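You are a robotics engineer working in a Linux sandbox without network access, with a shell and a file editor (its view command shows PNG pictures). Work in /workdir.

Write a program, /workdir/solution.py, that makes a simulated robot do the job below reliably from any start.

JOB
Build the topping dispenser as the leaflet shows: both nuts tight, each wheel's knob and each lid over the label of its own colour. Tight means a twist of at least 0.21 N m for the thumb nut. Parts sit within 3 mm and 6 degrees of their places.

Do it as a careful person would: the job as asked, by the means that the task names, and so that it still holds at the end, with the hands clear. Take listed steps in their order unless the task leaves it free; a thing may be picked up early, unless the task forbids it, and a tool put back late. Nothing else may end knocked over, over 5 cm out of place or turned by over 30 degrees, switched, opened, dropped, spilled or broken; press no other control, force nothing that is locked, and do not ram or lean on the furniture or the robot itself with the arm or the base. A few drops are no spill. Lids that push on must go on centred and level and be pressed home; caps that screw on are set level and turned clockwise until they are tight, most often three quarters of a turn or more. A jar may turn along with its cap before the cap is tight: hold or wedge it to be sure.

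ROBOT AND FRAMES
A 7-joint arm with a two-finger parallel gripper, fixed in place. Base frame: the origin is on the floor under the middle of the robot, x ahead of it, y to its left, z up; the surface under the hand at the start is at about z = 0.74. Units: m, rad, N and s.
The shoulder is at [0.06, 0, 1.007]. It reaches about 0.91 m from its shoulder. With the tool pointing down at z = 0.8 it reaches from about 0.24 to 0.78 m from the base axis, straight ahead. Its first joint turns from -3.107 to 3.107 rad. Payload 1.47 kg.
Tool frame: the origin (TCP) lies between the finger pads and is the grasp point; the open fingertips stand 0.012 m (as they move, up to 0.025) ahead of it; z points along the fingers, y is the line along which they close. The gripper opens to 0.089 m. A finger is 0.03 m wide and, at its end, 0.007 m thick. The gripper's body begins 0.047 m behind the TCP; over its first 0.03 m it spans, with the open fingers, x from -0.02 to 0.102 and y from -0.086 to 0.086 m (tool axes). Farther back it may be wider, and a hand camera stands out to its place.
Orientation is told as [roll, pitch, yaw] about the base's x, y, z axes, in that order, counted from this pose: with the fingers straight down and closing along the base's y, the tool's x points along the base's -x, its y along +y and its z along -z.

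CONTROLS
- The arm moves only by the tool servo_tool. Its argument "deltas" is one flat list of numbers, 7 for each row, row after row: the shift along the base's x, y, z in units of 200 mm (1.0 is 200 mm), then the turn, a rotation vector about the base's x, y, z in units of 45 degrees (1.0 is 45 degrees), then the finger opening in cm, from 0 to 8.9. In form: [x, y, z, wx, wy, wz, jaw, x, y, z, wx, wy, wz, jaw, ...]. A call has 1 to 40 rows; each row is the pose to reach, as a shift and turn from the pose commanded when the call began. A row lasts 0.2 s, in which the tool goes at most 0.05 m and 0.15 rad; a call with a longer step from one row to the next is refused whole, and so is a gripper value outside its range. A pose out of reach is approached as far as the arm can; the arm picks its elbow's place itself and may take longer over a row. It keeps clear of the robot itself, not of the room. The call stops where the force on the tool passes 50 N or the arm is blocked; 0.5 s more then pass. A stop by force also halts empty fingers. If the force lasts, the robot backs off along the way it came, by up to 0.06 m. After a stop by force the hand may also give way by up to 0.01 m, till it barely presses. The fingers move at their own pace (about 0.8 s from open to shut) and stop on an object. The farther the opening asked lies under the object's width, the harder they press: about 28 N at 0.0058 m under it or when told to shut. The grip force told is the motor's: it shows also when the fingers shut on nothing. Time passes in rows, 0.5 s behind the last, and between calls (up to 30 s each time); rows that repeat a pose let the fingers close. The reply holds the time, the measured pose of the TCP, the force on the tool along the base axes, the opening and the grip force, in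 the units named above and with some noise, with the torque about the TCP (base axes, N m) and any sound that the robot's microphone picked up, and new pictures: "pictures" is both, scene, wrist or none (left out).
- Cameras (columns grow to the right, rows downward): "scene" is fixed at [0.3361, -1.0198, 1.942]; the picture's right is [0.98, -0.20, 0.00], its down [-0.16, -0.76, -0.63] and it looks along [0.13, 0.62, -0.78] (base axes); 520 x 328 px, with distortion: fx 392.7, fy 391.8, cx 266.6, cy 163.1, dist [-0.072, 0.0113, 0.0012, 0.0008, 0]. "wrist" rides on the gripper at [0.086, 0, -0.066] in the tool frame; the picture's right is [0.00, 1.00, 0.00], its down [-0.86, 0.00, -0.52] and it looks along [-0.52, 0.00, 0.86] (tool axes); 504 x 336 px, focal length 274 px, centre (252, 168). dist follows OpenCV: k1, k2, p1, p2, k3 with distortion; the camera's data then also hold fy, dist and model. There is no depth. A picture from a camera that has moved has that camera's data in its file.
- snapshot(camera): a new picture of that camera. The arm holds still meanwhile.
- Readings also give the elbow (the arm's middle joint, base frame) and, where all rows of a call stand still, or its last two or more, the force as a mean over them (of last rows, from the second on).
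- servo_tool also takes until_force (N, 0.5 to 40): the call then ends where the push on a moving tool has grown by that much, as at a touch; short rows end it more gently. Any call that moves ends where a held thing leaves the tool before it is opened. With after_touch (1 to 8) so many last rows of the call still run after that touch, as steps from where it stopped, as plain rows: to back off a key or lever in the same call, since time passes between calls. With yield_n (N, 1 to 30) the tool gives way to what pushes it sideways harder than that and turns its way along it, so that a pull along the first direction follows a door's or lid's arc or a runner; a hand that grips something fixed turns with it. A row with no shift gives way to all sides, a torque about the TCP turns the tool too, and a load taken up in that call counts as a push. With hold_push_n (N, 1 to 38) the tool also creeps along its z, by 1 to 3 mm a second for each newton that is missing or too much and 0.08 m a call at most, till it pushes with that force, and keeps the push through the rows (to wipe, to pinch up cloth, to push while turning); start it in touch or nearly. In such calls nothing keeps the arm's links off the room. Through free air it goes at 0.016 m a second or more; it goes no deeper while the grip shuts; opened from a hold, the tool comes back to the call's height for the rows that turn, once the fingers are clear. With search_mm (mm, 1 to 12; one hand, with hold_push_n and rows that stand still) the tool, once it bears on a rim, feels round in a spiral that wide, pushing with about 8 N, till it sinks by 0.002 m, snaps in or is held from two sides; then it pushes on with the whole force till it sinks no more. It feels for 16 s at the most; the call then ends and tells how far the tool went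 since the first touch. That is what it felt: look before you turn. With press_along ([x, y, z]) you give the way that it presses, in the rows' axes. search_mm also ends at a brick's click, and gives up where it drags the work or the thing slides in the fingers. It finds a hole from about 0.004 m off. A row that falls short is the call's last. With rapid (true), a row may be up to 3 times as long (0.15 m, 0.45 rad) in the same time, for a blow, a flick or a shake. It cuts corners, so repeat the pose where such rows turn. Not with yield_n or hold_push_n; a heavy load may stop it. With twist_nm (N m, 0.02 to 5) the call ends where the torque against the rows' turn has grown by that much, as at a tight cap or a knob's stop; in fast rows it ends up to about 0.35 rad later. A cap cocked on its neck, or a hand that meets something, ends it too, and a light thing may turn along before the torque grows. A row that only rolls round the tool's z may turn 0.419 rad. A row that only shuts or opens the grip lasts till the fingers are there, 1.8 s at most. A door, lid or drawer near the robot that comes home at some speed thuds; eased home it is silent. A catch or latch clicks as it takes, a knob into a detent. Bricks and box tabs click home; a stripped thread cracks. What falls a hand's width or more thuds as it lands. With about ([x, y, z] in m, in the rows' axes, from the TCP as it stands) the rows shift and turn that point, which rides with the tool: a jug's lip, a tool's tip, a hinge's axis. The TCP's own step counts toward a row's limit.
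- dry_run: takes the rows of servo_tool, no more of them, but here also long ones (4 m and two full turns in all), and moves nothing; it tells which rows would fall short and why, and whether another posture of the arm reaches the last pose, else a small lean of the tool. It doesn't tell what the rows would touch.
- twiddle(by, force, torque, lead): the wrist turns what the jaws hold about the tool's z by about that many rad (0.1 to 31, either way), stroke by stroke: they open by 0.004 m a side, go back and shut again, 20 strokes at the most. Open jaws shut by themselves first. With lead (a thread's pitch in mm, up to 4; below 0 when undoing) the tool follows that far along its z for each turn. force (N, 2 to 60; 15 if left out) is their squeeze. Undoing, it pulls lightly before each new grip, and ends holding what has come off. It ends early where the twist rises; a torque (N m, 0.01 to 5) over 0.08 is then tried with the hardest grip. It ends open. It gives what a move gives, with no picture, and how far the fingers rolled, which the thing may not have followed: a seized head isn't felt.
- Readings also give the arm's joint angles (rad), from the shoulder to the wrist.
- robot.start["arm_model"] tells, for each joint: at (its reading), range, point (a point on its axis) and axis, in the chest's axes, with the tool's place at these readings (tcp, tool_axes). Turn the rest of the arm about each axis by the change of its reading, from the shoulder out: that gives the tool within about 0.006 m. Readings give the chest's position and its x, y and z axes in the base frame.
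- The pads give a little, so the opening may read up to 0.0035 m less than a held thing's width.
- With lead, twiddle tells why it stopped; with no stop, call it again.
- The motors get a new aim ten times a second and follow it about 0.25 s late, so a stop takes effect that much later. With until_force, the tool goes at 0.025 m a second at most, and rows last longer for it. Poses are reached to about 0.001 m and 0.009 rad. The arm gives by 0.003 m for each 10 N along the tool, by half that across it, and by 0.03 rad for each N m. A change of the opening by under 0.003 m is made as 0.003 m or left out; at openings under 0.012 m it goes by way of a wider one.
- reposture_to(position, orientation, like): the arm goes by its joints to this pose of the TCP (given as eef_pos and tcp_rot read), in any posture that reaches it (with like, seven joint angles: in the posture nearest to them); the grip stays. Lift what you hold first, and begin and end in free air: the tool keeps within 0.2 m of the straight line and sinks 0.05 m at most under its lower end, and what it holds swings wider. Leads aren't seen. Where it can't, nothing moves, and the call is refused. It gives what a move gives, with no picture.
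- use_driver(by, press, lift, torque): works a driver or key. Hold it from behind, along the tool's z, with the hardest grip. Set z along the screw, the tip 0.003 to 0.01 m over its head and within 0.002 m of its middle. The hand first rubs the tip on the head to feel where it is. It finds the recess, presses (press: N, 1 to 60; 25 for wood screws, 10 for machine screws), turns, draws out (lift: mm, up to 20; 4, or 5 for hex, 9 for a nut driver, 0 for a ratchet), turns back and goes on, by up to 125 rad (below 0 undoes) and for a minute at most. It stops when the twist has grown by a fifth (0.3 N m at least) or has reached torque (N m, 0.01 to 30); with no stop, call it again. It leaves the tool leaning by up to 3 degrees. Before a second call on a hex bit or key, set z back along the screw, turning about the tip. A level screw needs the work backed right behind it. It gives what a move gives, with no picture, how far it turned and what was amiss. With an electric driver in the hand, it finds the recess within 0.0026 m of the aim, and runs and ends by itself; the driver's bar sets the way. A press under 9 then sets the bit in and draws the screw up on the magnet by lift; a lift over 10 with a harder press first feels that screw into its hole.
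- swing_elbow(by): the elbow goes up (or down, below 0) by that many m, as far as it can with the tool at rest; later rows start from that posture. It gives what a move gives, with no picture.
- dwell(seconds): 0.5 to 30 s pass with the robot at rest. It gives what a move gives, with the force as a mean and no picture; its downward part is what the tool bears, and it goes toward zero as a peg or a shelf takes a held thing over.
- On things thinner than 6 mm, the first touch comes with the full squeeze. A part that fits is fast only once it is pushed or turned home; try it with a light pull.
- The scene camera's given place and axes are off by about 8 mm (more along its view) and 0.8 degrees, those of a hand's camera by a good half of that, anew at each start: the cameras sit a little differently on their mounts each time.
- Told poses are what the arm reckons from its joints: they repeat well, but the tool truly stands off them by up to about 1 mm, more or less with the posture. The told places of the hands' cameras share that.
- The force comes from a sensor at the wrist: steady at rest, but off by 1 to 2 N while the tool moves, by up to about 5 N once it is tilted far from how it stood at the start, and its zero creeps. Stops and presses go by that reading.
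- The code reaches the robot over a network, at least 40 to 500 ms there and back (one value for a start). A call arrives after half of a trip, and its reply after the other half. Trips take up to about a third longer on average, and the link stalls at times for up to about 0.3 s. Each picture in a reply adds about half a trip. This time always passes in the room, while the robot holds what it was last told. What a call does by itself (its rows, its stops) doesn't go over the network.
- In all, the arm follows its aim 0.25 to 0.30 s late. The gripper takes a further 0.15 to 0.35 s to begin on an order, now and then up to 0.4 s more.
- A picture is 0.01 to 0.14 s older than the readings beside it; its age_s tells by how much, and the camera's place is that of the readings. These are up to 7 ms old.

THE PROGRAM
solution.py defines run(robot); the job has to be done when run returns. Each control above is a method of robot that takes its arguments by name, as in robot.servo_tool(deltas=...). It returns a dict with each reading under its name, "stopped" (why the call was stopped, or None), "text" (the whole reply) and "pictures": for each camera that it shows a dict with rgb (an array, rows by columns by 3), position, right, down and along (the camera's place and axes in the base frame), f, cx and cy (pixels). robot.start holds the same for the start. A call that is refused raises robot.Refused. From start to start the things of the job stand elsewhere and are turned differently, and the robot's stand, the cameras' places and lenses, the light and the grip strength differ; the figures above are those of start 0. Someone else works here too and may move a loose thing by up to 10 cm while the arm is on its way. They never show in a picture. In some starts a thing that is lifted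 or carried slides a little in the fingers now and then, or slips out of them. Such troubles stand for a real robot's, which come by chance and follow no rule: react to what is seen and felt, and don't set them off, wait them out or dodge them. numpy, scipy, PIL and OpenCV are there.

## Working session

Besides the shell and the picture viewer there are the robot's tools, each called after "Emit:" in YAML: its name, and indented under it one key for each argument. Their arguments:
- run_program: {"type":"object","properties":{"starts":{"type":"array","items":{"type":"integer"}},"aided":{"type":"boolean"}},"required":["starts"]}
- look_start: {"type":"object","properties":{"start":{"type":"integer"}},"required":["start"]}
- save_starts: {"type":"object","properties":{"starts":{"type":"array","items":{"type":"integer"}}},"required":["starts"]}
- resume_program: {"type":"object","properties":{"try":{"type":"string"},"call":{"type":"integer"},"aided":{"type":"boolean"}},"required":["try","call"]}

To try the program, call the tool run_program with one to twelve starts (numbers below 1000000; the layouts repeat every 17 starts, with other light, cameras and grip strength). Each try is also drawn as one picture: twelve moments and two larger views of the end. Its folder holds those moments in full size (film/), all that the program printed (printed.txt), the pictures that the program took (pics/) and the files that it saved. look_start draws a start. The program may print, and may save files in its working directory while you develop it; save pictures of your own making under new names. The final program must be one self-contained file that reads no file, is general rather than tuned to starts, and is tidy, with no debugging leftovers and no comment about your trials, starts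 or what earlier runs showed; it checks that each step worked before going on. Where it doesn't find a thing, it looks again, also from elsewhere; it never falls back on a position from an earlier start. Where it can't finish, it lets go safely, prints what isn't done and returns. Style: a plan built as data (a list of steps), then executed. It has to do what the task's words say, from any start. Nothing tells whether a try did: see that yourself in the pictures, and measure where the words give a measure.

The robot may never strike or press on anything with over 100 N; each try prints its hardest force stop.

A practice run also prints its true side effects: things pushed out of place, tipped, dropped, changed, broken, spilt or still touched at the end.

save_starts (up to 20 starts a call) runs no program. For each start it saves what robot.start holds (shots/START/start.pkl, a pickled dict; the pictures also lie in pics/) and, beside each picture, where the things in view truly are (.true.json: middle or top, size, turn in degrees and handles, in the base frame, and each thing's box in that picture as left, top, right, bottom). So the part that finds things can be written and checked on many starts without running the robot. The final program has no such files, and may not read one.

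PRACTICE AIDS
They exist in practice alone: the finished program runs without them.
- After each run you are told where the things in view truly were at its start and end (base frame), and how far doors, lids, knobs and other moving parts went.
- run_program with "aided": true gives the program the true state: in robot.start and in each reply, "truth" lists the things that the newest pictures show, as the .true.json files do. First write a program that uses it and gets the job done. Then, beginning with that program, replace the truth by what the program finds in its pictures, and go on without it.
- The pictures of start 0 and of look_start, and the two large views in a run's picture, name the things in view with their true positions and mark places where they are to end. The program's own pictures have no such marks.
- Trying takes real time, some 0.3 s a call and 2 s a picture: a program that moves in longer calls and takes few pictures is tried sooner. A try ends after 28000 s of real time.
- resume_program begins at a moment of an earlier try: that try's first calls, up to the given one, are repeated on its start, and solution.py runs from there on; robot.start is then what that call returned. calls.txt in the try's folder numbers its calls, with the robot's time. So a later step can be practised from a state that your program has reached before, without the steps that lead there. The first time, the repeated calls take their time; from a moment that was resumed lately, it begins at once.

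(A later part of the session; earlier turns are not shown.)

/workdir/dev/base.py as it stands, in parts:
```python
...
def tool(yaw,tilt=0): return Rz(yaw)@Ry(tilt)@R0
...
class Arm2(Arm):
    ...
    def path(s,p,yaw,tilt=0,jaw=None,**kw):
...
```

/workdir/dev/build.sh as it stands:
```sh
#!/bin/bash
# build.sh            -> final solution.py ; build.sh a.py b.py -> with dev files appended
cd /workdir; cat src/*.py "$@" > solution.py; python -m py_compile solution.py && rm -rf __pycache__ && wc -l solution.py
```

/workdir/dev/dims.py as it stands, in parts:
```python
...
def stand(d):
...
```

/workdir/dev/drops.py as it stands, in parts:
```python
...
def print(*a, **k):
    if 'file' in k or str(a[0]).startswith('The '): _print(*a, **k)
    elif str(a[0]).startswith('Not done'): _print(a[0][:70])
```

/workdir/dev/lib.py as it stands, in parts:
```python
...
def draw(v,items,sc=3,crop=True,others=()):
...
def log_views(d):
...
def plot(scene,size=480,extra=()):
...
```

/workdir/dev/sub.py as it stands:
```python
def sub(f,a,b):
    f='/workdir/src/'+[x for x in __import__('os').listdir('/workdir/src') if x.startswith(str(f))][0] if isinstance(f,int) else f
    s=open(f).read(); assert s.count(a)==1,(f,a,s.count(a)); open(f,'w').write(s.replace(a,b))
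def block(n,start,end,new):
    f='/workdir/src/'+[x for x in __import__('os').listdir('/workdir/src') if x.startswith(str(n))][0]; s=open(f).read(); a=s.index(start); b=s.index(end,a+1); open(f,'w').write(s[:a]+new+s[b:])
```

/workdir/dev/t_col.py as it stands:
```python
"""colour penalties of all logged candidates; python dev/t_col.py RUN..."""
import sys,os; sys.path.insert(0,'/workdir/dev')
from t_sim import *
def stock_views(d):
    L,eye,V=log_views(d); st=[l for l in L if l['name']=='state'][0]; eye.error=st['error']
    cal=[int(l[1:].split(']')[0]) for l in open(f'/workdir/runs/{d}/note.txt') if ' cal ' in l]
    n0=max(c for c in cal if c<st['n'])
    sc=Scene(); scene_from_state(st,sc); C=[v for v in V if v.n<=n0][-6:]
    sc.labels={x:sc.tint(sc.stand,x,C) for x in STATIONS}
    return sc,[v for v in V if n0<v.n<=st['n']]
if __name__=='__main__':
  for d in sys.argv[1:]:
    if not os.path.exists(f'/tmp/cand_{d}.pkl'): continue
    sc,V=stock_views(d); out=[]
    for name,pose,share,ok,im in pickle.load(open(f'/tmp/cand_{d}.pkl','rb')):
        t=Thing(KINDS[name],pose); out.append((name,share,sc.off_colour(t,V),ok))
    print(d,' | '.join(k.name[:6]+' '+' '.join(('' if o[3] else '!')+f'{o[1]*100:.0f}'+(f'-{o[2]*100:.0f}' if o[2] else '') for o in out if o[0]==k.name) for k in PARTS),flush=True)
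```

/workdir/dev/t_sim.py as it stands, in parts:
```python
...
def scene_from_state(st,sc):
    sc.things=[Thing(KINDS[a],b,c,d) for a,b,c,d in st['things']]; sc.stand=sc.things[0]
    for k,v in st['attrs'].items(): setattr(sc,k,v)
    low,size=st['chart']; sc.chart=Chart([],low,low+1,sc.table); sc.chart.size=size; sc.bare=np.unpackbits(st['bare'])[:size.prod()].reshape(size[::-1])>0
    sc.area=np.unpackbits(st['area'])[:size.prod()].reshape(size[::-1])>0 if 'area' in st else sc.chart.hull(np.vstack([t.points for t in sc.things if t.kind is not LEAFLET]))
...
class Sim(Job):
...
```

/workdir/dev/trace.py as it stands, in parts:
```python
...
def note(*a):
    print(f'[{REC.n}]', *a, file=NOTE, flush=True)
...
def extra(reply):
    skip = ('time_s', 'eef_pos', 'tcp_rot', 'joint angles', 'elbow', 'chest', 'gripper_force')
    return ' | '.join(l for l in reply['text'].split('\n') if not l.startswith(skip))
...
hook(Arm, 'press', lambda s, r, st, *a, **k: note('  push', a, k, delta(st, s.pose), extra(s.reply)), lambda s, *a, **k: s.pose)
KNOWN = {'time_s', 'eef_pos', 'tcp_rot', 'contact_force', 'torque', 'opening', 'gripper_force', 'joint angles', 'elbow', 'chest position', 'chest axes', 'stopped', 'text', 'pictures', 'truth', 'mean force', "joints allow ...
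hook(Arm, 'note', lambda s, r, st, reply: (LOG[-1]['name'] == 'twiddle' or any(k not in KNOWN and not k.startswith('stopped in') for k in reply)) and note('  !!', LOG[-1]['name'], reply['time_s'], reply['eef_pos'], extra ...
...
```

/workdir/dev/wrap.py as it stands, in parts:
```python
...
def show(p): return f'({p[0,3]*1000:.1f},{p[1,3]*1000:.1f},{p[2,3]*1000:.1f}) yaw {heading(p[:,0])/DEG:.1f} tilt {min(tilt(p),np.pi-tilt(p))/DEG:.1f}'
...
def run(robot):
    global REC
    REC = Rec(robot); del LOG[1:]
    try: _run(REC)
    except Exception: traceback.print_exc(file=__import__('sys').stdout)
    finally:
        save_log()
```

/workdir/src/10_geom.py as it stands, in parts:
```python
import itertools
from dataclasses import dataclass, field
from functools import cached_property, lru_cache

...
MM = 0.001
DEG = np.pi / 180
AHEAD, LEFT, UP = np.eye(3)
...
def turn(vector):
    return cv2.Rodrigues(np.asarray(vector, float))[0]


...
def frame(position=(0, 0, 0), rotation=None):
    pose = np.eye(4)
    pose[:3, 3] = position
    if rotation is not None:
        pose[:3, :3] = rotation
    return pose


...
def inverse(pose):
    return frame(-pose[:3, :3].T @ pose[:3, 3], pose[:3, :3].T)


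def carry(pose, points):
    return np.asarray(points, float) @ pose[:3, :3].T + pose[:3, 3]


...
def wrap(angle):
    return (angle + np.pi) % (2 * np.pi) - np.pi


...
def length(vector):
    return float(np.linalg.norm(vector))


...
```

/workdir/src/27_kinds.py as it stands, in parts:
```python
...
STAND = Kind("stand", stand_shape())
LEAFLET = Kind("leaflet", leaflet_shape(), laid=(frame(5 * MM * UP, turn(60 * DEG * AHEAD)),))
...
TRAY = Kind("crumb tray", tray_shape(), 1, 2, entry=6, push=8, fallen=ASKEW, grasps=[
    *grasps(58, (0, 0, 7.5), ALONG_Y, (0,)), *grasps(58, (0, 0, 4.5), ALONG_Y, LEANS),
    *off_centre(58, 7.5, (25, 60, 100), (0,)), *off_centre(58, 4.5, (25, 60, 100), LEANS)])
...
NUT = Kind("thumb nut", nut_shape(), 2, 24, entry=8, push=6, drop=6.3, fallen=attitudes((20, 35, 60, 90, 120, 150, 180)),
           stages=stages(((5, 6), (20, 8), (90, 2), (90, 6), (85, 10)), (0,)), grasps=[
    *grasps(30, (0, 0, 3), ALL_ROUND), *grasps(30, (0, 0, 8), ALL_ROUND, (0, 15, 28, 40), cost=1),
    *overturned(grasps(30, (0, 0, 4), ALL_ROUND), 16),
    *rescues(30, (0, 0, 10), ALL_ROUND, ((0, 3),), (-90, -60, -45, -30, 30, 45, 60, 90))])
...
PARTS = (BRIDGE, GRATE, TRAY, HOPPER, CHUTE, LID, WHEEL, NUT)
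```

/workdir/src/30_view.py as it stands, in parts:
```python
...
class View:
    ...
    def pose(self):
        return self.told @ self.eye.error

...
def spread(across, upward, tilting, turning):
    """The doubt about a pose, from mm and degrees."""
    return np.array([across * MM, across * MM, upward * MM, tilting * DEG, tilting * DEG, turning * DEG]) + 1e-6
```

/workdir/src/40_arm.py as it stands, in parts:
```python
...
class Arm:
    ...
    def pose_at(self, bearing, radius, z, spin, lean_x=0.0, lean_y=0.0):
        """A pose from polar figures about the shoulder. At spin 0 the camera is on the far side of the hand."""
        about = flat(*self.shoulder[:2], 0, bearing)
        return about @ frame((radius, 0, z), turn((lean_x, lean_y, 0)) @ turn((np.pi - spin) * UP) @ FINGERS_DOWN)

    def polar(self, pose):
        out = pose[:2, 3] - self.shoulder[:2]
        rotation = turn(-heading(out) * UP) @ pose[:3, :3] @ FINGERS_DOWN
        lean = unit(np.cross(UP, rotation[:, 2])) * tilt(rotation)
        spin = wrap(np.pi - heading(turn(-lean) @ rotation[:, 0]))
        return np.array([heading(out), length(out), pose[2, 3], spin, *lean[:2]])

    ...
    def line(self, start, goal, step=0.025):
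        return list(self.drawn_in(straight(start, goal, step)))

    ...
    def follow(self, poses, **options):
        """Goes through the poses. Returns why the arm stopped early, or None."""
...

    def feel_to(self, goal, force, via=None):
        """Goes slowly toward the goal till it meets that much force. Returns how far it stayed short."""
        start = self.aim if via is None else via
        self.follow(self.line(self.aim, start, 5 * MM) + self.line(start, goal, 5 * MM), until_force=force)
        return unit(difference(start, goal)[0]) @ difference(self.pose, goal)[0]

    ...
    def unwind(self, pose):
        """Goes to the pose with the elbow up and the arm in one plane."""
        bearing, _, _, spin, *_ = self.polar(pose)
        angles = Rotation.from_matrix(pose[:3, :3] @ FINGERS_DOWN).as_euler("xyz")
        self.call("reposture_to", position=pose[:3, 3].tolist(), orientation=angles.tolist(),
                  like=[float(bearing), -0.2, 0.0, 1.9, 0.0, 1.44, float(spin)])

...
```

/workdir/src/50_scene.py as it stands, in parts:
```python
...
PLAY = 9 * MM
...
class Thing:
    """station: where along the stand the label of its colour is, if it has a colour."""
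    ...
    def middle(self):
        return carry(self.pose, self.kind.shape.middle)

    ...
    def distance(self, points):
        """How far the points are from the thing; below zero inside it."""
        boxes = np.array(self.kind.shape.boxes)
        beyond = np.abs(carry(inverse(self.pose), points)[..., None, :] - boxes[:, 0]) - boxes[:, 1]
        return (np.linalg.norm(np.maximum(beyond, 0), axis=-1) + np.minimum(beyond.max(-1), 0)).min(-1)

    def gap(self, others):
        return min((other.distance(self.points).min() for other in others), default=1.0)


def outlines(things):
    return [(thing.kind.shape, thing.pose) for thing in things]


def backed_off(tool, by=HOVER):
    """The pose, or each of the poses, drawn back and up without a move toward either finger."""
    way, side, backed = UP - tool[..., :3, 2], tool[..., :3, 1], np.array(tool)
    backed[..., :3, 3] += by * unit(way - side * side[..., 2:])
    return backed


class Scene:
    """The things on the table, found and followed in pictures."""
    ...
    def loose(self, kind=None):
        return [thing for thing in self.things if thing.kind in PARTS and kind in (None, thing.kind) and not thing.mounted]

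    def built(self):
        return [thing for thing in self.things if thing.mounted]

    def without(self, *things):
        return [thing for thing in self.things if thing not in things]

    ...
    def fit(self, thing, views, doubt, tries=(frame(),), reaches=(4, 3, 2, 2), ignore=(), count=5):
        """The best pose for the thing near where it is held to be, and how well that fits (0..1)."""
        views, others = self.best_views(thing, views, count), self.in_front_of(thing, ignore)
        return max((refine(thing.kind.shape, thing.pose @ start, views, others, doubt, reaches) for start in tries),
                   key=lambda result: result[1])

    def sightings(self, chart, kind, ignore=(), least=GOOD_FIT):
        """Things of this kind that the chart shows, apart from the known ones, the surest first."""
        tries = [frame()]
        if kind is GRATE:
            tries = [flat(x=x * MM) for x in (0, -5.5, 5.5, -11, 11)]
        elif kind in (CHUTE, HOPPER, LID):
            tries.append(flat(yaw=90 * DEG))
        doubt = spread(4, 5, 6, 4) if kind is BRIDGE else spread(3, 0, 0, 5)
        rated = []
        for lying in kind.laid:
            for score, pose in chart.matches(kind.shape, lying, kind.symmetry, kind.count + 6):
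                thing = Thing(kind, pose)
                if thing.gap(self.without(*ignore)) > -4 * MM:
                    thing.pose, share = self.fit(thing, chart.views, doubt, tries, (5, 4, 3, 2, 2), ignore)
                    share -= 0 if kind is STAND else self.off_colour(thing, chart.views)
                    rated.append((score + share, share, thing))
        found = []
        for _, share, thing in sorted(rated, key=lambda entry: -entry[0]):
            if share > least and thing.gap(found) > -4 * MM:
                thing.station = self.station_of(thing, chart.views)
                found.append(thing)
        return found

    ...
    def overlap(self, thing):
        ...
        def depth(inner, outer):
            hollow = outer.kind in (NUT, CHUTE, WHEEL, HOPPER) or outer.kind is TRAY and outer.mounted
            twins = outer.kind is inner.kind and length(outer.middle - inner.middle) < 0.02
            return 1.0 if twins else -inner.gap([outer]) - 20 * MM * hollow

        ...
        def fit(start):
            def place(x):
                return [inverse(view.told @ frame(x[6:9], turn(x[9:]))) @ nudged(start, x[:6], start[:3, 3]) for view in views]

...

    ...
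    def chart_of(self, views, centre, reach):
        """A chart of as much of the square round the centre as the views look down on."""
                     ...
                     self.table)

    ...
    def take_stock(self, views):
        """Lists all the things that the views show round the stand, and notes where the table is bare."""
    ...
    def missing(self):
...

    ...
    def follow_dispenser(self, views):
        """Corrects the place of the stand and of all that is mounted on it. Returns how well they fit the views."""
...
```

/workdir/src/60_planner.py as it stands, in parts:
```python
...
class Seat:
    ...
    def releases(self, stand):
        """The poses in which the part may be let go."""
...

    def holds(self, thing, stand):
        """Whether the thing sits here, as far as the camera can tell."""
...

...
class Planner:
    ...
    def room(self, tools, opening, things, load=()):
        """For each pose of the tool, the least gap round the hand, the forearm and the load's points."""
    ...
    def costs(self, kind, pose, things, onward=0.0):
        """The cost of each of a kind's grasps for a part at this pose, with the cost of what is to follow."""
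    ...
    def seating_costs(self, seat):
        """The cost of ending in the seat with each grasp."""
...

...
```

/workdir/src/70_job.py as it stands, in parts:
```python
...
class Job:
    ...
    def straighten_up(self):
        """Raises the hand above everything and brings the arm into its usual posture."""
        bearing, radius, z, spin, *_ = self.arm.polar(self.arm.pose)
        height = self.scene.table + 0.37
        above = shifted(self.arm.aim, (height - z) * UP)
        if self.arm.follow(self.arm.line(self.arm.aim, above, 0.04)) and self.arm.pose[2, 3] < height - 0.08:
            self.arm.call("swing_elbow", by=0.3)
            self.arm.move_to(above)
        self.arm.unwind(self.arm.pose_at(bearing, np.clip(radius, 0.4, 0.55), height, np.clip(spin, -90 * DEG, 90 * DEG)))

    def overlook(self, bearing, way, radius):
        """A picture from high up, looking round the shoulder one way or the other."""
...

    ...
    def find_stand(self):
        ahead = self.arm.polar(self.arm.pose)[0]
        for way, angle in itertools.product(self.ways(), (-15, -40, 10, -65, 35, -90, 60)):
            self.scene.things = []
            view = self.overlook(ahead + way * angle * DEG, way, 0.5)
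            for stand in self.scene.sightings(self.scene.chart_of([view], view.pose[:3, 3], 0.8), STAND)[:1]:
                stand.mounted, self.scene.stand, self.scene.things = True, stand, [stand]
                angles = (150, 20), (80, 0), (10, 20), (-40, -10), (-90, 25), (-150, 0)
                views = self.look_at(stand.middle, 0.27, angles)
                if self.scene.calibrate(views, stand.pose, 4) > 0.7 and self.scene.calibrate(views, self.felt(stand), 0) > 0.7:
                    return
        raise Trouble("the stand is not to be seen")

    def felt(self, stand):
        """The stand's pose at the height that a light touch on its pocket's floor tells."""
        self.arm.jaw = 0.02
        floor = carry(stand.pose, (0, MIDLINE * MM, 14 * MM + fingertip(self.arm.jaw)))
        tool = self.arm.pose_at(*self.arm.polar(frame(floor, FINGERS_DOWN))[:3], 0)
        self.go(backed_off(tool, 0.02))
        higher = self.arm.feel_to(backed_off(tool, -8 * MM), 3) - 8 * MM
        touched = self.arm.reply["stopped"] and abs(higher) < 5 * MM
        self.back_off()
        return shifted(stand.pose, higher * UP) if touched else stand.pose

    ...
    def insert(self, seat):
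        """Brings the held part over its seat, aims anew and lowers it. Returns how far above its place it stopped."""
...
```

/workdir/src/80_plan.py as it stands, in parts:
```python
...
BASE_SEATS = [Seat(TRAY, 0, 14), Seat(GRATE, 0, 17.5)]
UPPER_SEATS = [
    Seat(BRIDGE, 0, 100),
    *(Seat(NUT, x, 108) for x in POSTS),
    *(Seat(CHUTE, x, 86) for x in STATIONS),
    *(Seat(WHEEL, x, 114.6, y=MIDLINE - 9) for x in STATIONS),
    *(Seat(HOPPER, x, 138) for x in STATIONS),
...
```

```bash
cd /workdir && cat > /tmp/e.py <<'EOF'
import sys; sys.path.insert(0,'/workdir/dev')
from sub import *
sub(10,'import itertools\n','import itertools\nfrom contextlib import suppress\n')
sub(70,'''        self.arm.unwind(self.arm.pose_at(bearing, np.clip(radius, 0.4, 0.55), height, np.clip(spin, -90 * DEG, 90 * DEG)))
''','''        radius, spin = np.clip(radius, 0.4, 0.55), np.clip(spin, -90 * DEG, 90 * DEG)
        for part in (1, 0.6, 0):
            with suppress(Trouble):
                return self.arm.unwind(self.arm.pose_at(part * bearing, radius, height, spin))
''')
sub(70,'''        ahead = self.arm.polar(self.arm.pose)[0]
''','')
sub(70,'self.overlook(ahead + way * angle * DEG, way, 0.5)','self.overlook(way * angle * DEG, way, 0.5)')
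sub(40,'''    def feel_to(self, goal, force, via=None):
        """Goes slowly toward the goal till it meets that much force. Returns how far it stayed short."""
        start = self.aim if via is None else via
        self.follow(self.line(self.aim, start, 5 * MM) + self.line(start, goal, 5 * MM), until_force=force)
''','''    def feel_to(self, goal, force, via=None, step=5 * MM):
        """Goes slowly toward the goal till it meets that much force. Returns how far it stayed short."""
        start = self.aim if via is None else via
        self.follow(self.line(self.aim, start, 5 * MM) + self.line(start, goal, step), until_force=force)
''')
sub(70,'''self.arm.feel_to(backed_off(tool, -8 * MM), 3) - 8 * MM''','''self.arm.feel_to(backed_off(tool, -8 * MM), 3, backed_off(tool, 9 * MM), 0.7 * MM) - 8 * MM''')
sub(50,'''        return min((other.distance(self.points).min() for other in others), default=1.0)
''','''        return min((other.distance(self.points).min() for other in others), default=1.0)

    def doubles(self, other):
        """Whether the two look alike and lie so close that they must be one and the same."""
        plates = all(thing.kind.long and not thing.mounted for thing in (self, other))
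        return length(other.middle - self.middle) < (0.045 if plates else 0.02 * (other.kind is self.kind))
''')
sub(50,'''        rated = []
        for lying in kind.laid:''','''        rated, known = [], self.without(*ignore)
        for lying in kind.laid:''')
sub(50,'''if thing.gap(self.without(*ignore)) > -4 * MM:''','''if thing.gap(known) > -4 * MM and not any(map(thing.doubles, known)):''')
sub(50,'''            twins = outer.kind is inner.kind and length(outer.middle - inner.middle) < 0.02
            return 1.0 if twins else -inner''','''            return 1.0 if inner.doubles(outer) else -inner''')
sub('/workdir/dev/trace.py',"'arm_model'}","'arm_model', 'stops so far'}")
sub('/workdir/dev/trace.py',"'chest', 'gripper_force')","'chest', 'gripper_force', 'joints allow', 'torque', 'opening')")
EOF
python /tmp/e.py && cat > /tmp/t.py <<'EOF'
import sys,os; sys.path.insert(0,'/workdir/dev')
from t_col import *
for d in sys.argv[1:]:
    sc,V=stock_views(d); sc.chart=sc.chart_of(V,sc.stand.middle,.8); sc.things=[t for t in sc.things if t.kind in (STAND,LEAFLET)]; out=[]
    for kind in PARTS[:3]:
        S=sc.sightings(sc.chart,kind,least=.33); K=[]
        for t in S:
            if not any(length(t.middle-k.middle)<.05 for k in K): K.append(t)
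        out.append(kind.name[:5]+' '+' '.join(f'{np.round(t.middle[:2]*100).astype(int)}{sc.fit(t,V,spread(.1,0,0,.1))[1]*100:.0f}' for t in K[:3]))
    print(d,' | '.join(out),flush=True)
EOF
(OMP_NUM_THREADS=1 python /tmp/t.py 015_start121 015_start113 015_start123 013_start14 015_start127 & OMP_NUM_THREADS=1 python /tmp/t.py 015_start129 015_start133 015_start134 014_start109 014_start114; wait) 2>&1 | cut -c1-220
```

```text
015_start121 bridg [44 -8]74 [43  0]49 [ 45 -16]45 | grate [ 75 -34]82 [ 62 -40]39 | crumb [ 62 -40]60 [ 75 -34]51 [ 44 -10]49
015_start129 bridg [ 36 -15]76 [ 43 -11]53 | grate [ 41 -56]77 [ 33 -50]37 | crumb [ 33 -50]59 [ 41 -56]49
015_start113 bridg [41 -8]68 [ 40 -16]43 [42  0]40 | grate [ 53 -43]70 [ 44 -40]43 | crumb [ 44 -40]64 [ 53 -43]43
015_start133 bridg [46 -2]71 [47  6]50 [ 44 -10]47 | grate [ 70 -43]69 [ 51 -39]39 | crumb [ 52 -39]59
015_start123 bridg [ 32 -30]84 [ 33 -23]60 [ 31 -38]55 | grate [ 48 -64]86 [ 39 -63]44 [-18 -85]39 | crumb [ 40 -63]70
015_start134 bridg [35  8]79 [37 16]48 [33  0]49 | grate [ 47 -32]81 [ 39 -28]42 [35  6]34 | crumb [ 38 -28]65 [ 47 -32]46
014_start109 bridg [42  7]66 [43 15]46 [42  0]40 | grate [ 76 -29]71 [ 57 -30]40 | crumb [ 57 -30]60
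013_start14 bridg [46 -2]85 [ 44 -10]58 [47  6]58 | grate [ 69 -43]81 [ 51 -39]44 [45 -8]34 | crumb [ 51 -39]70 [45 -4]48
015_start127 bridg [35  3]61 [ 71 -33]38 [34 11]39 | grate [ 73 -33]73 [ 55 -42]41 [ 98 -18]40 | crumb [ 55 -42]61
014_start114 bridg [26 32]66 [24 40]45 [27 24]45 | grate [65  4]71 [46 -2]40 | crumb [45 -3]61 [65  4]44 [25 36]40
```

```bash
cd /workdir && cat > /tmp/e.py <<'EOF'
import sys; sys.path.insert(0,'/workdir/dev')
from sub import *
block(50,'        plates = all(thing.kind.long','\n\ndef outlines','''        offset = np.abs(carry(inverse(other.pose), self.middle) - other.kind.shape.middle)
        if all(thing.kind.long and not thing.mounted for thing in (self, other)):
            return (offset < (0.2, 0.04, 0.012)).all()
        return other.kind is self.kind and length(offset) < 0.02
''')
sub('/workdir/dev/wrap.py',"traceback.print_exc(file=__import__('sys').stdout)","print(''.join(traceback.format_exc().splitlines(True)[-4:])[-500:])")
EOF
python /tmp/e.py && cat > /tmp/t.py <<'EOF'
import sys,os; sys.path.insert(0,'/workdir/dev')
from t_col import *
for d in sys.argv[1:]:
    sc,V=stock_views(d); sc.take_stock(V)
    print(d,[k.name for k in sc.missing()],' '.join(f'{t.kind.name[:4]}{np.round(t.middle[:2]*100).astype(int)}' for t in sc.loose() if t.kind.long or t.kind is NUT),flush=True)
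EOF
OMP_NUM_THREADS=1 python /tmp/t.py 015_start121 014_start113; dev/build.sh dev/wrap.py dev/trace.py
```

```text
015_start121 [] brid[44 -8] grat[ 75 -34] crum[ 62 -40] thum[73 -5] thum[77  8]
014_start113 [] brid[41 -8] grat[ 53 -43] crum[ 44 -40] thum[ 70 -39] thum[72 -6]
2110 solution.py
```

Emit:
run_program:
  starts: [105,107,121]

```text
start 105: the program ran to its end; ended at 1343 s after 430 calls; force stops 0; side effects: none; picture: runs/016_start105/film.png
truly, at the start (base frame, m): dispenser stand middle [0.571, 0.013, 0.801], turned -93.0 degrees; crumb tray middle [0.512, -0.297, 0.748], turned -91.0 degrees; tray grate middle [0.608, -0.338, 0.749], turned -92.0 degrees; bridge plate middle [0.425, 0.089, 0.756], turned -96.0 degrees; chute middle [0.427, 0.413, 0.77], turned -119.0 degrees; purple paddle wheel middle [0.411, -0.251, 0.757], turned 49.0 degrees; hopper middle [0.725, 0.191, 0.789], turned -166.0 degrees; purple hopper lid middle [0.536, 0.253, 0.752], turned 178.0 degrees; chute middle [0.554, 0.341, 0.77], turned -102.0 degrees; orange paddle wheel middle [0.404, -0.493, 0.757], turned 111.0 degrees; hopper middle [0.703, 0.34, 0.789], turned 135.0 degrees; orange hopper lid middle [0.561, 0.429, 0.752], turned 69.0 degrees; chute middle [0.437, 0.311, 0.77], turned 152.0 degrees; green paddle wheel middle [0.725, -0.344, 0.757], turned 82.0 degrees; hopper middle [0.72, -0.081, 0.789], turned -54.0 degrees; green hopper lid middle [0.836, 0.319, 0.752], turned -147.0 degrees
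truly, at the end (base frame, m): dispenser stand middle [0.571, 0.013, 0.801], turned -93.0 degrees; crumb tray middle [0.579, 0.012, 0.762], turned -93.0 degrees; tray grate middle [0.579, 0.012, 0.767], turned -93.0 degrees; bridge plate middle [0.579, 0.011, 0.844], turned -93.0 degrees; chute middle [0.575, -0.068, 0.856], turned -93.0 degrees; purple paddle wheel middle [0.575, 0.092, 0.872], turned -93.0 degrees; hopper middle [0.584, 0.091, 0.927], turned -93.0 degrees; purple hopper lid middle [0.584, 0.091, 0.981], turned 87.0 degrees; chute middle [0.579, 0.012, 0.856], turned -93.0 degrees; orange paddle wheel middle [0.571, 0.013, 0.872], turned -93.0 degrees; hopper middle [0.575, -0.068, 0.927], turned 87.0 degrees; orange hopper lid middle [0.58, 0.011, 0.981], turned 87.0 degrees; chute middle [0.584, 0.091, 0.856], turned 87.0 degrees; green paddle wheel middle [0.566, -0.068, 0.872], turned -93.0 degrees; hopper middle [0.58, 0.012, 0.927], turned -93.0 degrees; green hopper lid middle [0.575, -0.068, 0.981], turned -93.0 degrees
mount the paddle wheel at 0 mm along the stand: the paddle wheel does not sit in its place
The dispenser is built.

start 107: the program ran to its end; ended at 386 s after 98 calls; force stops 0; side effects: none; picture: runs/016_start107/film.png
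truly, at the start (base frame, m): dispenser stand middle [0.569, 0.089, 0.801], turned -89.0 degrees; crumb tray middle [0.589, -0.253, 0.748], turned -86.0 degrees; tray grate middle [0.772, -0.286, 0.749], turned 173.0 degrees; bridge plate middle [0.407, 0.061, 0.756], turned -82.0 degrees; chute middle [0.345, 0.475, 0.77], turned 47.0 degrees; purple paddle wheel middle [0.483, -0.267, 0.757], turned 111.0 degrees; hopper middle [0.644, 0.533, 0.789], turned -173.0 degrees; purple hopper lid middle [0.37, 0.29, 0.752], turned 142.0 degrees; chute middle [0.385, 0.388, 0.77], turned 11.0 degrees; orange paddle wheel middle [0.482, -0.419, 0.757], turned -167.0 degrees; hopper middle [0.754, 0.348, 0.789], turned 25.0 degrees; orange hopper lid middle [0.553, 0.486, 0.752], turned 34.0 degrees; chute middle [0.695, 0.169, 0.77], turned 163.0 degrees; green paddle wheel middle [0.462, -0.152, 0.757], turned -112.0 degrees; hopper middle [0.636, 0.366, 0.789], turned -112.0 degrees; green hopper lid middle [0.479, 0.326, 0.752], turned 57.0 degrees
truly, at the end (base frame, m): dispenser stand middle [0.569, 0.089, 0.801], turned -89.0 degrees; crumb tray middle [0.589, -0.253, 0.748], turned -86.0 degrees; tray grate middle [0.772, -0.286, 0.749], turned 173.0 degrees; bridge plate middle [0.407, 0.061, 0.756], turned -82.0 degrees; chute middle [0.345, 0.475, 0.77], turned 47.0 degrees; purple paddle wheel middle [0.483, -0.267, 0.757], turned 111.0 degrees; hopper middle [0.644, 0.533, 0.789], turned -173.0 degrees; purple hopper lid middle [0.37, 0.29, 0.752], turned 142.0 degrees; chute middle [0.385, 0.388, 0.77], turned 11.0 degrees; orange paddle wheel middle [0.482, -0.419, 0.757], turned -167.0 degrees; hopper middle [0.754, 0.348, 0.789], turned 25.0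 degrees; orange hopper lid middle [0.553, 0.486, 0.752], turned 34.0 degrees; chute middle [0.695, 0.169, 0.77], turned 163.0 degrees; green paddle wheel middle [0.462, -0.152, 0.757], turned -112.0 degrees; hopper middle [0.636, 0.366, 0.789], turned -112.0 degrees; green hopper lid middle [0.479, 0.326, 0.752], turned 57.0 degrees
mount the crumb tray at 0 mm along the stand: there is no way to take the crumb tray
mount the crumb tray at 0 mm along the stand: there is no way to take the crumb tray
mount the crumb tray at 0 mm along the stand: there is no way to take the crumb tray
mount the crumb tray at 0 mm along the stand: there is no way to take the crumb tray
mount the crumb tray at 0 mm along the stand: there is no way to take the crumb tray
mount the crumb tray at 0 mm along the stand: there is no way to take the crumb tray
Not done: mount the crumb tray at 0 mm along the stand; mount the grate at 0 mm along the stand; bring forward the parts behind the stand; mount the bridge plate at 0 mm along the stand; mount the thumb nut at -148 mm along the stand; mount the thumb nut at 148 mm along the stand; mount the chute at -80 mm along the stand; mount the chute at 0 mm along the stand; mount the chute at 80 mm along the stand; mount the paddle wheel at -80 mm along the stand; mount the paddle wheel at 0 mm along the stand; mount the paddle wheel at 80 mm along the stand; mount the hopper at -80 mm along the stand; mount the hopper at 0 mm along the stand; mount the hopper at 80 mm along the stand; mount the lid at -80 mm along the stand; mount the lid at 0 mm along the stand; mount the lid at 80 mm along the stand; inspect the dispenser.

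start 121: the program ran to its end; ended at 1118 s after 369 calls; force stops 0; side effects: none; picture: runs/016_start121/film.png
truly, at the start (base frame, m): dispenser stand middle [0.592, -0.021, 0.801], turned -78.0 degrees; crumb tray middle [0.621, -0.402, 0.748], turned -78.0 degrees; tray grate middle [0.748, -0.346, 0.749], turned 110.0 degrees; bridge plate middle [0.442, -0.083, 0.756], turned -84.0 degrees; chute middle [0.501, 0.201, 0.77], turned -55.0 degrees; purple paddle wheel middle [0.514, -0.382, 0.757], turned -58.0 degrees; hopper middle [0.733, 0.317, 0.789], turned 175.0 degrees; purple hopper lid middle [0.421, 0.15, 0.752], turned 1.0 degrees; chute middle [0.621, 0.374, 0.77], turned -168.0 degrees; orange paddle wheel middle [0.491, -0.486, 0.757], turned 29.0 degrees; hopper middle [0.379, 0.291, 0.789], turned 5.0 degrees; orange hopper lid middle [0.706, 0.42, 0.752], turned -10.0 degrees; chute middle [0.702, 0.159, 0.77], turned -167.0 degrees; green paddle wheel middle [0.5, -0.298, 0.757], turned -92.0 degrees; hopper middle [0.605, 0.231, 0.789], turned -150.0 degrees; green hopper lid middle [0.464, 0.387, 0.752], turned -79.0 degrees
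truly, at the end (base frame, m): dispenser stand middle [0.591, -0.021, 0.801], turned -78.0 degrees; crumb tray middle [0.599, -0.019, 0.762], turned -78.0 degrees; tray grate middle [0.599, -0.019, 0.767], turned 102.0 degrees; bridge plate middle [0.599, -0.019, 0.844], turned -78.0 degrees; chute middle [0.616, -0.098, 0.856], turned -78.0 degrees; purple paddle wheel middle [0.574, 0.057, 0.872], turned -78.0 degrees; hopper middle [0.617, -0.098, 0.927], turned 102.0 degrees; purple hopper lid middle [0.583, 0.058, 0.981], turned -78.0 degrees; chute middle [0.582, 0.059, 0.856], turned 102.0 degrees; orange paddle wheel middle [0.591, -0.022, 0.872], turned -78.0 degrees; hopper middle [0.6, -0.019, 0.927], turned -78.0 degrees; orange hopper lid middle [0.6, -0.019, 0.981], turned -78.0 degrees; chute middle [0.599, -0.02, 0.856], turned 102.0 degrees; green paddle wheel middle [0.608, -0.1, 0.872], turned -78.0 degrees; hopper middle [0.582, 0.059, 0.927], turned -78.0 degrees; thumb nut middle [0.568, 0.125, 0.856], turned 46.0 degrees
The dispenser is built.
```

```bash
cd /workdir && cat dev/brief.py; python dev/brief.py 016_start105 016_start121 | cut -c1-600; head -12 runs/016_start107/note.txt | cut -c1-170; cat > /tmp/t.py <<'EOF'
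import sys,os; sys.path.insert(0,'/workdir/dev')
from t_sim import *
j=Sim('016_start107'); sc=j.scene
for t in sc.things:
    if t.middle[1]<.1: print(t.kind.name,show(t.pose))
plot(sc,600).save('/tmp/p.png')
t=sc.loose(TRAY)[0]; on=j.planner.seating_costs(BASE_SEATS[0]); c=j.planner.costs(TRAY,t.pose,sc.without(t))
for g,a,b in zip(TRAY.grasps,on,c):
    if g.upright: print(np.round(g.tool[0,3]*1000),round(a,2),round(b,2),j.planner.room((t.pose@g.tool)[None],g.width+PLAY,sc.without(t)), j.planner.room(BASE_SEATS[0].releases(sc.stand)@g.tool,g.width+PLAY,[sc.stand]))
EOF
python /tmp/t.py
```

```text
import sys,re
for d in sys.argv[1:]:
    out=[]; last=''
    for l in open(f'/workdir/runs/{d}/note.txt'):
        n,_,t=l.strip().partition(' '); t=t.strip(); n=n.strip('[]')
        t=re.sub(r'(\d)\.\d\b',r'\1',t).replace('paddle ','').replace('thumb ','').replace(' plate','').replace('crumb ','')
        if t.startswith('MOUNT'): last=' '.join(t.split()[1:3]); continue
        if t.startswith('TROUBLE'):
            if t.endswith('fell') or 'practice' in t: continue
            t='!'+t[8:70].replace('the ','')
        elif t.startswith('FOUND'): t='found '+re.sub(r' +',' ',re.sub(r'None|0\.00|\.','',t[6:]))
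        elif t.startswith(('PARK','PUSH')): k=re.findall(r'tilt (\d+)',t); t=' '.join(t.split()[:2])+(f' t{k[0]}>{k[1]}' if k!=['0','0'] else '')
        elif t.startswith('DROP'): t=t.replace(' of ','/').replace('height ','h')
        elif t.startswith('review gone [('): t='gone '+','.join(re.findall(r"\('(\w+)",t.split('new')[0]))
        elif t.startswith('stock') and not t.endswith('[] leaflet'): pass
        elif t.startswith('INSPECTED'): pass
        else: continue
        out.append((f'<{last}> ' if last else '')+f'{n} {t}'); last=''
    print('==',d,'; '.join(out))
== 016_start105 <wheel 0> 219 !wheel does not sit in its place; 248 found wheel 0 [570 12 872] t15; <wheel 80> 262 PARK wheel; <hopper 80> 322 PARK hopper; <lid 80> 381 PARK lid; 427 INSPECTED t 1334
== 016_start121 <hopper 80> 264 PARK hopper; <lid 0> 306 PARK lid; <lid 80> 366 INSPECTED t 1110
[0]   straighten [1.243, 0.049, 0.007, 1.911, -0.002, 1.18, -1.894]
[16] cal 0.87 [0.7 4.1 2.8] [ 0.1  0.2 -0.4] (569.2,88.9,741.2) yaw -88.7 tilt 0.0
[16]   straighten [0.806, 0.761, -0.904, 1.141, 0.353, 1.749, 2.431]
[20]   feel short 7.8 [ 0.5  0.8 -7.8] [ 0.1 -0.2  0.1] contact_force: [-0.1, -0.2, 0.7] | stopped in row 19: the force on the tool changed by as much as was asked; the c
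[21] felt [-0.   0.  -0.2] [0. 0. 0.]
[21] cal 0.87 [0.7 4.  3. ] [ 0.1  0.2 -0.4] (569.2,88.9,741.0) yaw -88.7 tilt 0.0
[47] stock missing ['crumb tray'] leaflet
[49]   straighten [0.447, -0.443, 0.613, 2.154, 0.48, 1.375, -1.984]
[57]   straighten [0.709, -0.422, -0.548, 2.176, -0.005, 1.257, -1.562]
[76] stock missing ['crumb tray'] leaflet
[76]   weigh crumb tray 50 0.49 [578.  89. 752.] t5 | 0.49 [578.  89. 751.] t6
[84]   weigh crumb tray 58 0.49 [577.  86. 751.] t1 | 0.43 [577.  88. 756.] t1
stand (569.2,88.9,741.0) yaw -88.7 tilt 0.0
leaflet (806.9,40.9,746.1) yaw -78.8 tilt 59.8
bridge plate (406.7,60.5,752.8) yaw 98.3 tilt 0.3
grate (772.5,-286.8,741.0) yaw 172.7 tilt 0.0
paddle wheel (483.0,-267.8,741.0) yaw 111.1 tilt 0.0
paddle wheel (462.2,-152.3,741.0) yaw -111.9 tilt 0.0
paddle wheel (482.4,-418.7,741.0) yaw -167.3 tilt 0.0
thumb nut (750.7,41.3,741.0) yaw 0.0 tilt 0.0
thumb nut (693.7,-1.1,741.0) yaw 0.0 tilt 0.0
crumb tray (577.3,88.9,741.0) yaw 91.4 tilt 0.0
0.0 0.04 inf [-0.005] [0.009 0.009]
0.0 0.04 inf [-0.005] [0.009 0.009]
-25.0 0.75 inf [-0.005] [0.002 0.002]
-25.0 0.04 inf [-0.005] [0.009 0.009]
25.0 0.04 inf [-0.005] [0.009 0.009]
25.0 0.75 inf [-0.005] [0.002 0.002]
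-60.0 inf inf [-0.028] [-0.031 -0.031]
-60.0 0.05 inf [-0.005] [0.009 0.009]
60.0 0.05 inf [-0.005] [0.009 0.009]
60.0 inf inf [-0.028] [-0.031 -0.031]
-100.0 0.52 inf [-0.008] [0.004 0.004]
-100.0 0.53 inf [-0.005] [0.004 0.004]
100.0 0.53 inf [-0.005] [0.004 0.004]
100.0 0.52 inf [-0.008] [0.004 0.004]
```

View /tmp/p.png

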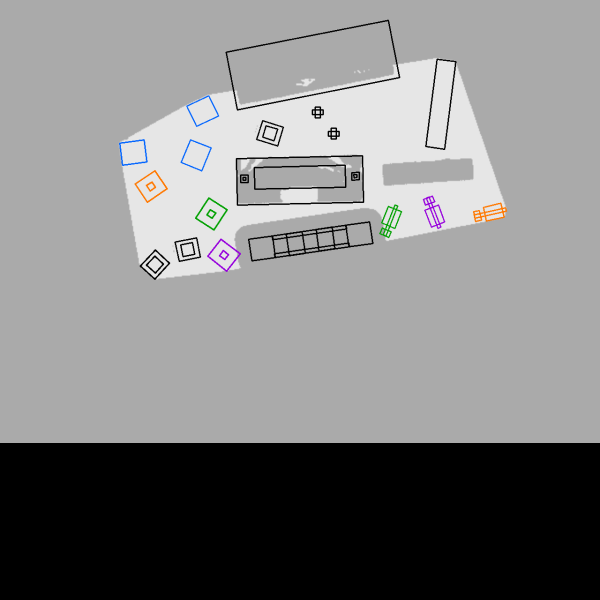

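```bash
cd /workdir && cat src/25_parts.py | sed -n 1,48p; sed -n '/def wheel_shape/,/^def hopper/p' src/25_parts.py; awk -F'[][]' '$2>=210 && $2<=219' runs/016_start105/note.txt | cut -c1-150; grep -h "CONFIRMED paddle" runs/01[46]*/note.txt | cut -d' ' -f7- | tr -s ' ' | tr '\n' ';' | cut -c1-1500
```

```text
# ---------------------------------------------------------------- the parts
# A part's frame has its origin in the middle of its foot. Once the part is mounted, its x runs along
# the stand and its -y points to the front, where the labels are.

STATIONS = (-80, 0, 80)
POSTS = (-148, 148)
MIDLINE = 8


def stand_shape():
    shape = Shape().rectangle(336, 124, 14, corner=9).block(336, 124, 0, 14).bulk(336, 124, 0, 14)
    shape.rectangle(244, 60, 17, y=MIDLINE, weight=0.1).tone("grey", (-160, -125, 125, 160), (-45, 50), 14)
    for x in STATIONS:
        shape.rectangle(68, 24, 14.2, x=x, y=-44).tone(x, (x - 31, x - 10, x + 10, x + 31), (-53, -35), 14.2)
    for x in POSTS:
        shape.rod((x, MIDLINE, 17), (x, MIDLINE, 100), 10).circle((x, MIDLINE, 100), 10, weight=0.5)
        shape.rod((x, MIDLINE, 100), (x, MIDLINE, 121), 4, weight=0.5)
        shape.bulk(20, 20, 14, 100, x, MIDLINE).bulk(8, 8, 100, 122, x, MIDLINE)
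    return shape


def tray_shape():
    shape = Shape().walls(242, 58, 2, 0, 16).block(242, 58, 0, 3).bulk(242, 58, 0, 16)
    shape.tone("grey", range(-100, 101, 40), (-15, 15), 2)
    shape.rectangle(242, 58, 16, corner=4).rectangle(239, 54.3, 16, corner=3, weight=0.5)
    return shape.rectangle(242, 58, 0, corner=4, weight=0.5).rectangle(237, 52, 3.5, corner=3, weight=0.5)


def grate_shape():
    shape = Shape().block(235, 51, 0, 18).bulk(235, 51, 0, 18)
    for x, half in itertools.product((np.arange(20) - 9.5) * 11.05, (-1.5, 1.5)):
        shape.line((x + half, -8, 18), (x + half, 8, 18), 0.4)
    for x in (-117.5, -114.5, 114.5, 117.5):
        shape.line((x, -20, 18), (x, 20, 18))
    shape.rectangle(235, 51, 18, corner=3).rectangle(229, 45, 18, weight=0.5)
    return shape.rectangle(235, 51, 0, corner=3, weight=0.3)


def bridge_shape():
    shape = Shape().rectangle(326, 58, 8).rectangle(326, 58, 0, weight=0.5)
    for side, (w, d, x, y) in itertools.product((-1, 1), ((200, 10.5, 0, 23.75), (43, 58, 40, 0), (64, 58, 131, 0))):
        shape.block(w, d, 0, 8, side * x, side * y).bulk(w, d, 0, 8, side * x, side * y)
    for x in STATIONS:
        shape.rectangle(37, 37, 8, x=x).rectangle(37, 37, 0, x=x, weight=0.5)
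    for x in POSTS:
        shape.circle((x, 0, 8), 4.7)
    return shape

def wheel_shape():
    shape = Shape().bulk(26, 16, 4, 30, y=-35).bulk(38, 48, 0, 34, y=9).bulk(8, 86, 13, 21)
    shape.rod((0, -42, 17), (0, -27, 17), 13).circle((0, -41.5, 17), 13, LEFT).circle((0, -27, 17), 13, LEFT)
    shape.circle((0, -43, 17), 11.5, LEFT, weight=0.45)
    shape.rod((0, -27, 17), (0, -14.6, 17), 4).rod((0, 32.7, 17), (0, 43, 17), 4).circle((0, 43, 17), 3.7, LEFT)
    shape.rod((0, -14.6, 17), (0, 32.7, 17), 6.5, weight=0)
    for angle in np.arange(6) * 60 * DEG:
        out, hub = np.array([np.cos(angle), 0, np.sin(angle)]), 17 * UP
        shape.line(hub + 19 * out - 13.6 * LEFT, hub + 19 * out + 31.7 * LEFT, 0.6)
        shape.block(18, 47.3, 16.5, 17.5, x=9, y=9, rotation=turn(angle * LEFT), about=hub)
        for y in (-14.6, 32.7):
            shape.line(hub + 8 * out + y * LEFT, hub + 18 * out + y * LEFT)
    return shape.tone("colour", (-5, 0, 5), (-37, -32), 30)


def hopper_shape():
[212]   grip paddle wheel [ 1.1 -0.1 -1. ] [-0.7  0.7  0.5] True
[212]   disp [-0.3 -0.4  0. ] [ 0.  -0.  -0.1] 0.67
[214]   feel short 4.7 [ 0.8  0.4 -4.7] [ 0.   0.3 -0.1] contact_force: [-0.2, -0.1, 0.5] | stopped in row 10: the force on the tool changed by as muc
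[214]   INSERTED paddle wheel 0.7
[219]   disp [ 0.  -0.2  0. ] [ 0. -0. -0.] 0.68
[219] TROUBLE the paddle wheel does not sit in its place
[219]  RECOVER None (528.7,-36.7,982.3) yaw -2.2 tilt 0.9 0.0352
[0.7 0.8 0.6] [ 0.5 -1.3 0. ];[ 0. 0.4 -0.6] [-0.2 0.1 -0.7];[0.6 0.9 0.3] [-0.2 -0.2 -0.3];[-0.4 0.3 0.1] [-0.2 2. -0.1];[-0.7 0.5 0.7] [ 0.3 -0.4 -0.4];[-0.8 1.1 1.3] [0.7 0.7 0. ];[-0.2 0.6 1.2] [ 0.9 1.3 -0.1];[-0.3 0. 0.2] [-0.2 0.3 -0.2];[0.4 0.1 0. ] [-0.3 -3.3 -0.1];[-0.6 -1.6 -0.6] [ 0.2 3.2 -0.1];[ 0.6 -0.3 -0.4] [-0.5 -0.2 0.5];[0.3 0.2 0.6] [ 0.5 -0.7 0.2];[0.2 0.5 0.2] [ 0.1 -2.7 -0.1];[0.5 0.5 0.3] [ 0.2 -2.3 -0.1];[-0.1 0.7 0. ] [-0.3 1. -0.4];[-0.4 0.7 0.4] [ 0.6 0.2 -0.1];[-0.4 0.3 -0.2] [ 0. 3.7 -0.1];[0.4 0.7 1.6] [ 1.1 -0.7 -0.3];[-0.8 -1.4 1. ] [0.9 1.4 0. ];[ 0.3 -0. 0.9] [0.3 0.6 0.3];[-0. 1. 0.4] [0.1 2.5 0.2];[0.5 0. 1.4] [ 0.9 -0.5 -0.4];[-0.4 -0.2 1.4] [ 1.1 0.5 -0.2];[ 0.4 -0.6 0.2] [-0.4 0.2 -0.2];[0.5 0.3 0.5] [ 0.4 -3.2 -0.1];[ 0.4 -0.6 0.8] [ 0.2 -0.1 0.5];[0.4 0.2 0.8] [ 0.9 -0.2 0.4];[-0.1 -0.7 1.9] [0.4 0.4 0.3];[ 0.2 0. -0.2] [-0.3 -0.2 -0.2];[ 0.8 -0. 0.7] [0.4 0.7 0.3];[-0.5 0.5 0.1] [-0.2 0.9 -0.3];[ 0.7 -0.5 -0.3] [-1. 0.7 -0.4];[-0.3 0.4 0.6] [ 0.8 1. -0.5];
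```

```bash
cd /workdir && cat > dev/t_conf.py <<'EOF'
"""replay of confirm for one kind: python dev/t_conf.py KIND RUN..."""
import sys,os; sys.path.insert(0,'/workdir/dev')
from t_sim import *
def cases(d,name):
    L,eye,V=log_views(d); S=[l for l in L if l['name']=='state']; N=open(f'/workdir/runs/{d}/note.txt').read().splitlines()
    for line in N:
        n=int(line[1:].split(']')[0])
        if 'MOUNT' in line: x=int(line.split(' t ')[0].split()[-1])
        if ('CONFIRMED' in line or 'does not sit' in line) and name in line:
            st=[s for s in S if s['n']<n][-1]; eye.error=st['error']; sc=Scene(); scene_from_state(st,sc)
            seat=[s for s in BASE_SEATS+UPPER_SEATS if name in s.kind.name and s.x==x][0]; views=[v for v in V if v.n<=n][-2:]
            sc.things=sc.built(); sc.follow_dispenser(views); sc.follow_dispenser(views)
            yield n,sc,seat,views,'CONF' in line
if __name__=='__main__':
    ims=[]
    for d in sys.argv[2:]:
        for n,sc,seat,views,ok in cases(d,sys.argv[1]):
            t=Thing(seat.kind,seat.pose(sc.stand)); out=[]
            for roll in (0,-15,15,30):
                start=frame(t.kind.shape.middle)@frame(rotation=turn(roll*DEG*LEFT))@frame(-t.kind.shape.middle)
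                p,s=sc.fit(t,views,spread(2,3,2,2),(start,),(5,4,3,2,2)); u=Thing(t.kind,p)
                out.append(f'{s:.2f} {np.round(carry(inverse(t.pose),u.middle)*1000-t.kind.shape.middle*1000,1)}{"" if seat.holds(u,sc.stand) else "!"}')
                if not ok and roll==0: ims+=[draw(v,[(t.kind.shape,p)]) for v in views]
            print(d,n,ok,' '.join(out))
    if ims: Image.fromarray(np.hstack(ims[:4])).save('/tmp/p.png')
EOF
OMP_NUM_THREADS=1 python dev/t_conf.py wheel 016_start105 014_start104 016_start121 014_start113 | tr -s ' '
```

```text
016_start105 202 True 0.61 [-0.1 -0.5 1.4] 0.49 [ 0.2 -0.2 -0.6] 0.53 [-0.4 -0.2 -0.5] 0.54 [ 0.8 -0.5 0.5]
016_start105 219 False 0.59 [ 0.5 -0.1 -0.3] 0.54 [-0.1 0.6 1.1] 0.68 [ 0.6 -0.1 0.2] 0.56 [0.8 0.4 0.6]
016_start105 262 True 0.70 [ 0.1 0.3 -0.1] 0.60 [ 0.3 0.1 -0.6] 0.51 [ 0.8 0.3 -0.1] 0.56 [ 1. 0.3 -0.2]
016_start105 290 True 0.56 [ 1. -0.2 0.5] 0.50 [ 0.1 -0.3 0. ] 0.65 [ 1. -0.6 -0.3] 0.52 [ 0.9 -0.6 -1. ]
014_start104 266 True 0.68 [0.2 0.4 0.1] 0.62 [-0.8 0.3 -0.2] 0.75 [-0.1 0.3 0.1] 0.60 [-0.4 0.4 -0. ]
014_start104 280 False 0.57 [-0.5 0.6 0.4] 0.67 [-0.5 0.6 0.6] 0.56 [0.4 0.3 1.3] 0.61 [ 0.3 0.8 -0.5]
014_start104 324 True 0.78 [-0.8 0.4 0.4] 0.65 [-0.7 0.4 0.3] 0.63 [-1. 0.4 -0. ] 0.62 [-0.7 0.5 0. ]
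014_start104 338 True 0.76 [-0.5 0.8 1. ] 0.57 [-0.7 0.8 0.4] 0.64 [-0.8 0.8 0.4] 0.62 [-0.3 0.8 0.5]
016_start121 201 True 0.60 [-0.2 0.6 -0. ] 0.67 [-0.5 0.6 0.4] 0.50 [0.5 0.7 0.6] 0.63 [-0.5 0.6 0.3]
016_start121 216 True 0.59 [ 0.5 -0.5 0.3] 0.56 [-0.5 -0.6 0.5] 0.65 [ 0.4 -0.7 1. ] 0.57 [-0.2 -0.5 0.3]
016_start121 232 True 0.75 [-0.1 0.2 0.8] 0.60 [-0.5 0.2 -0.3] 0.61 [-0.2 0.3 0. ] 0.61 [-0.2 0.2 -0.4]
```

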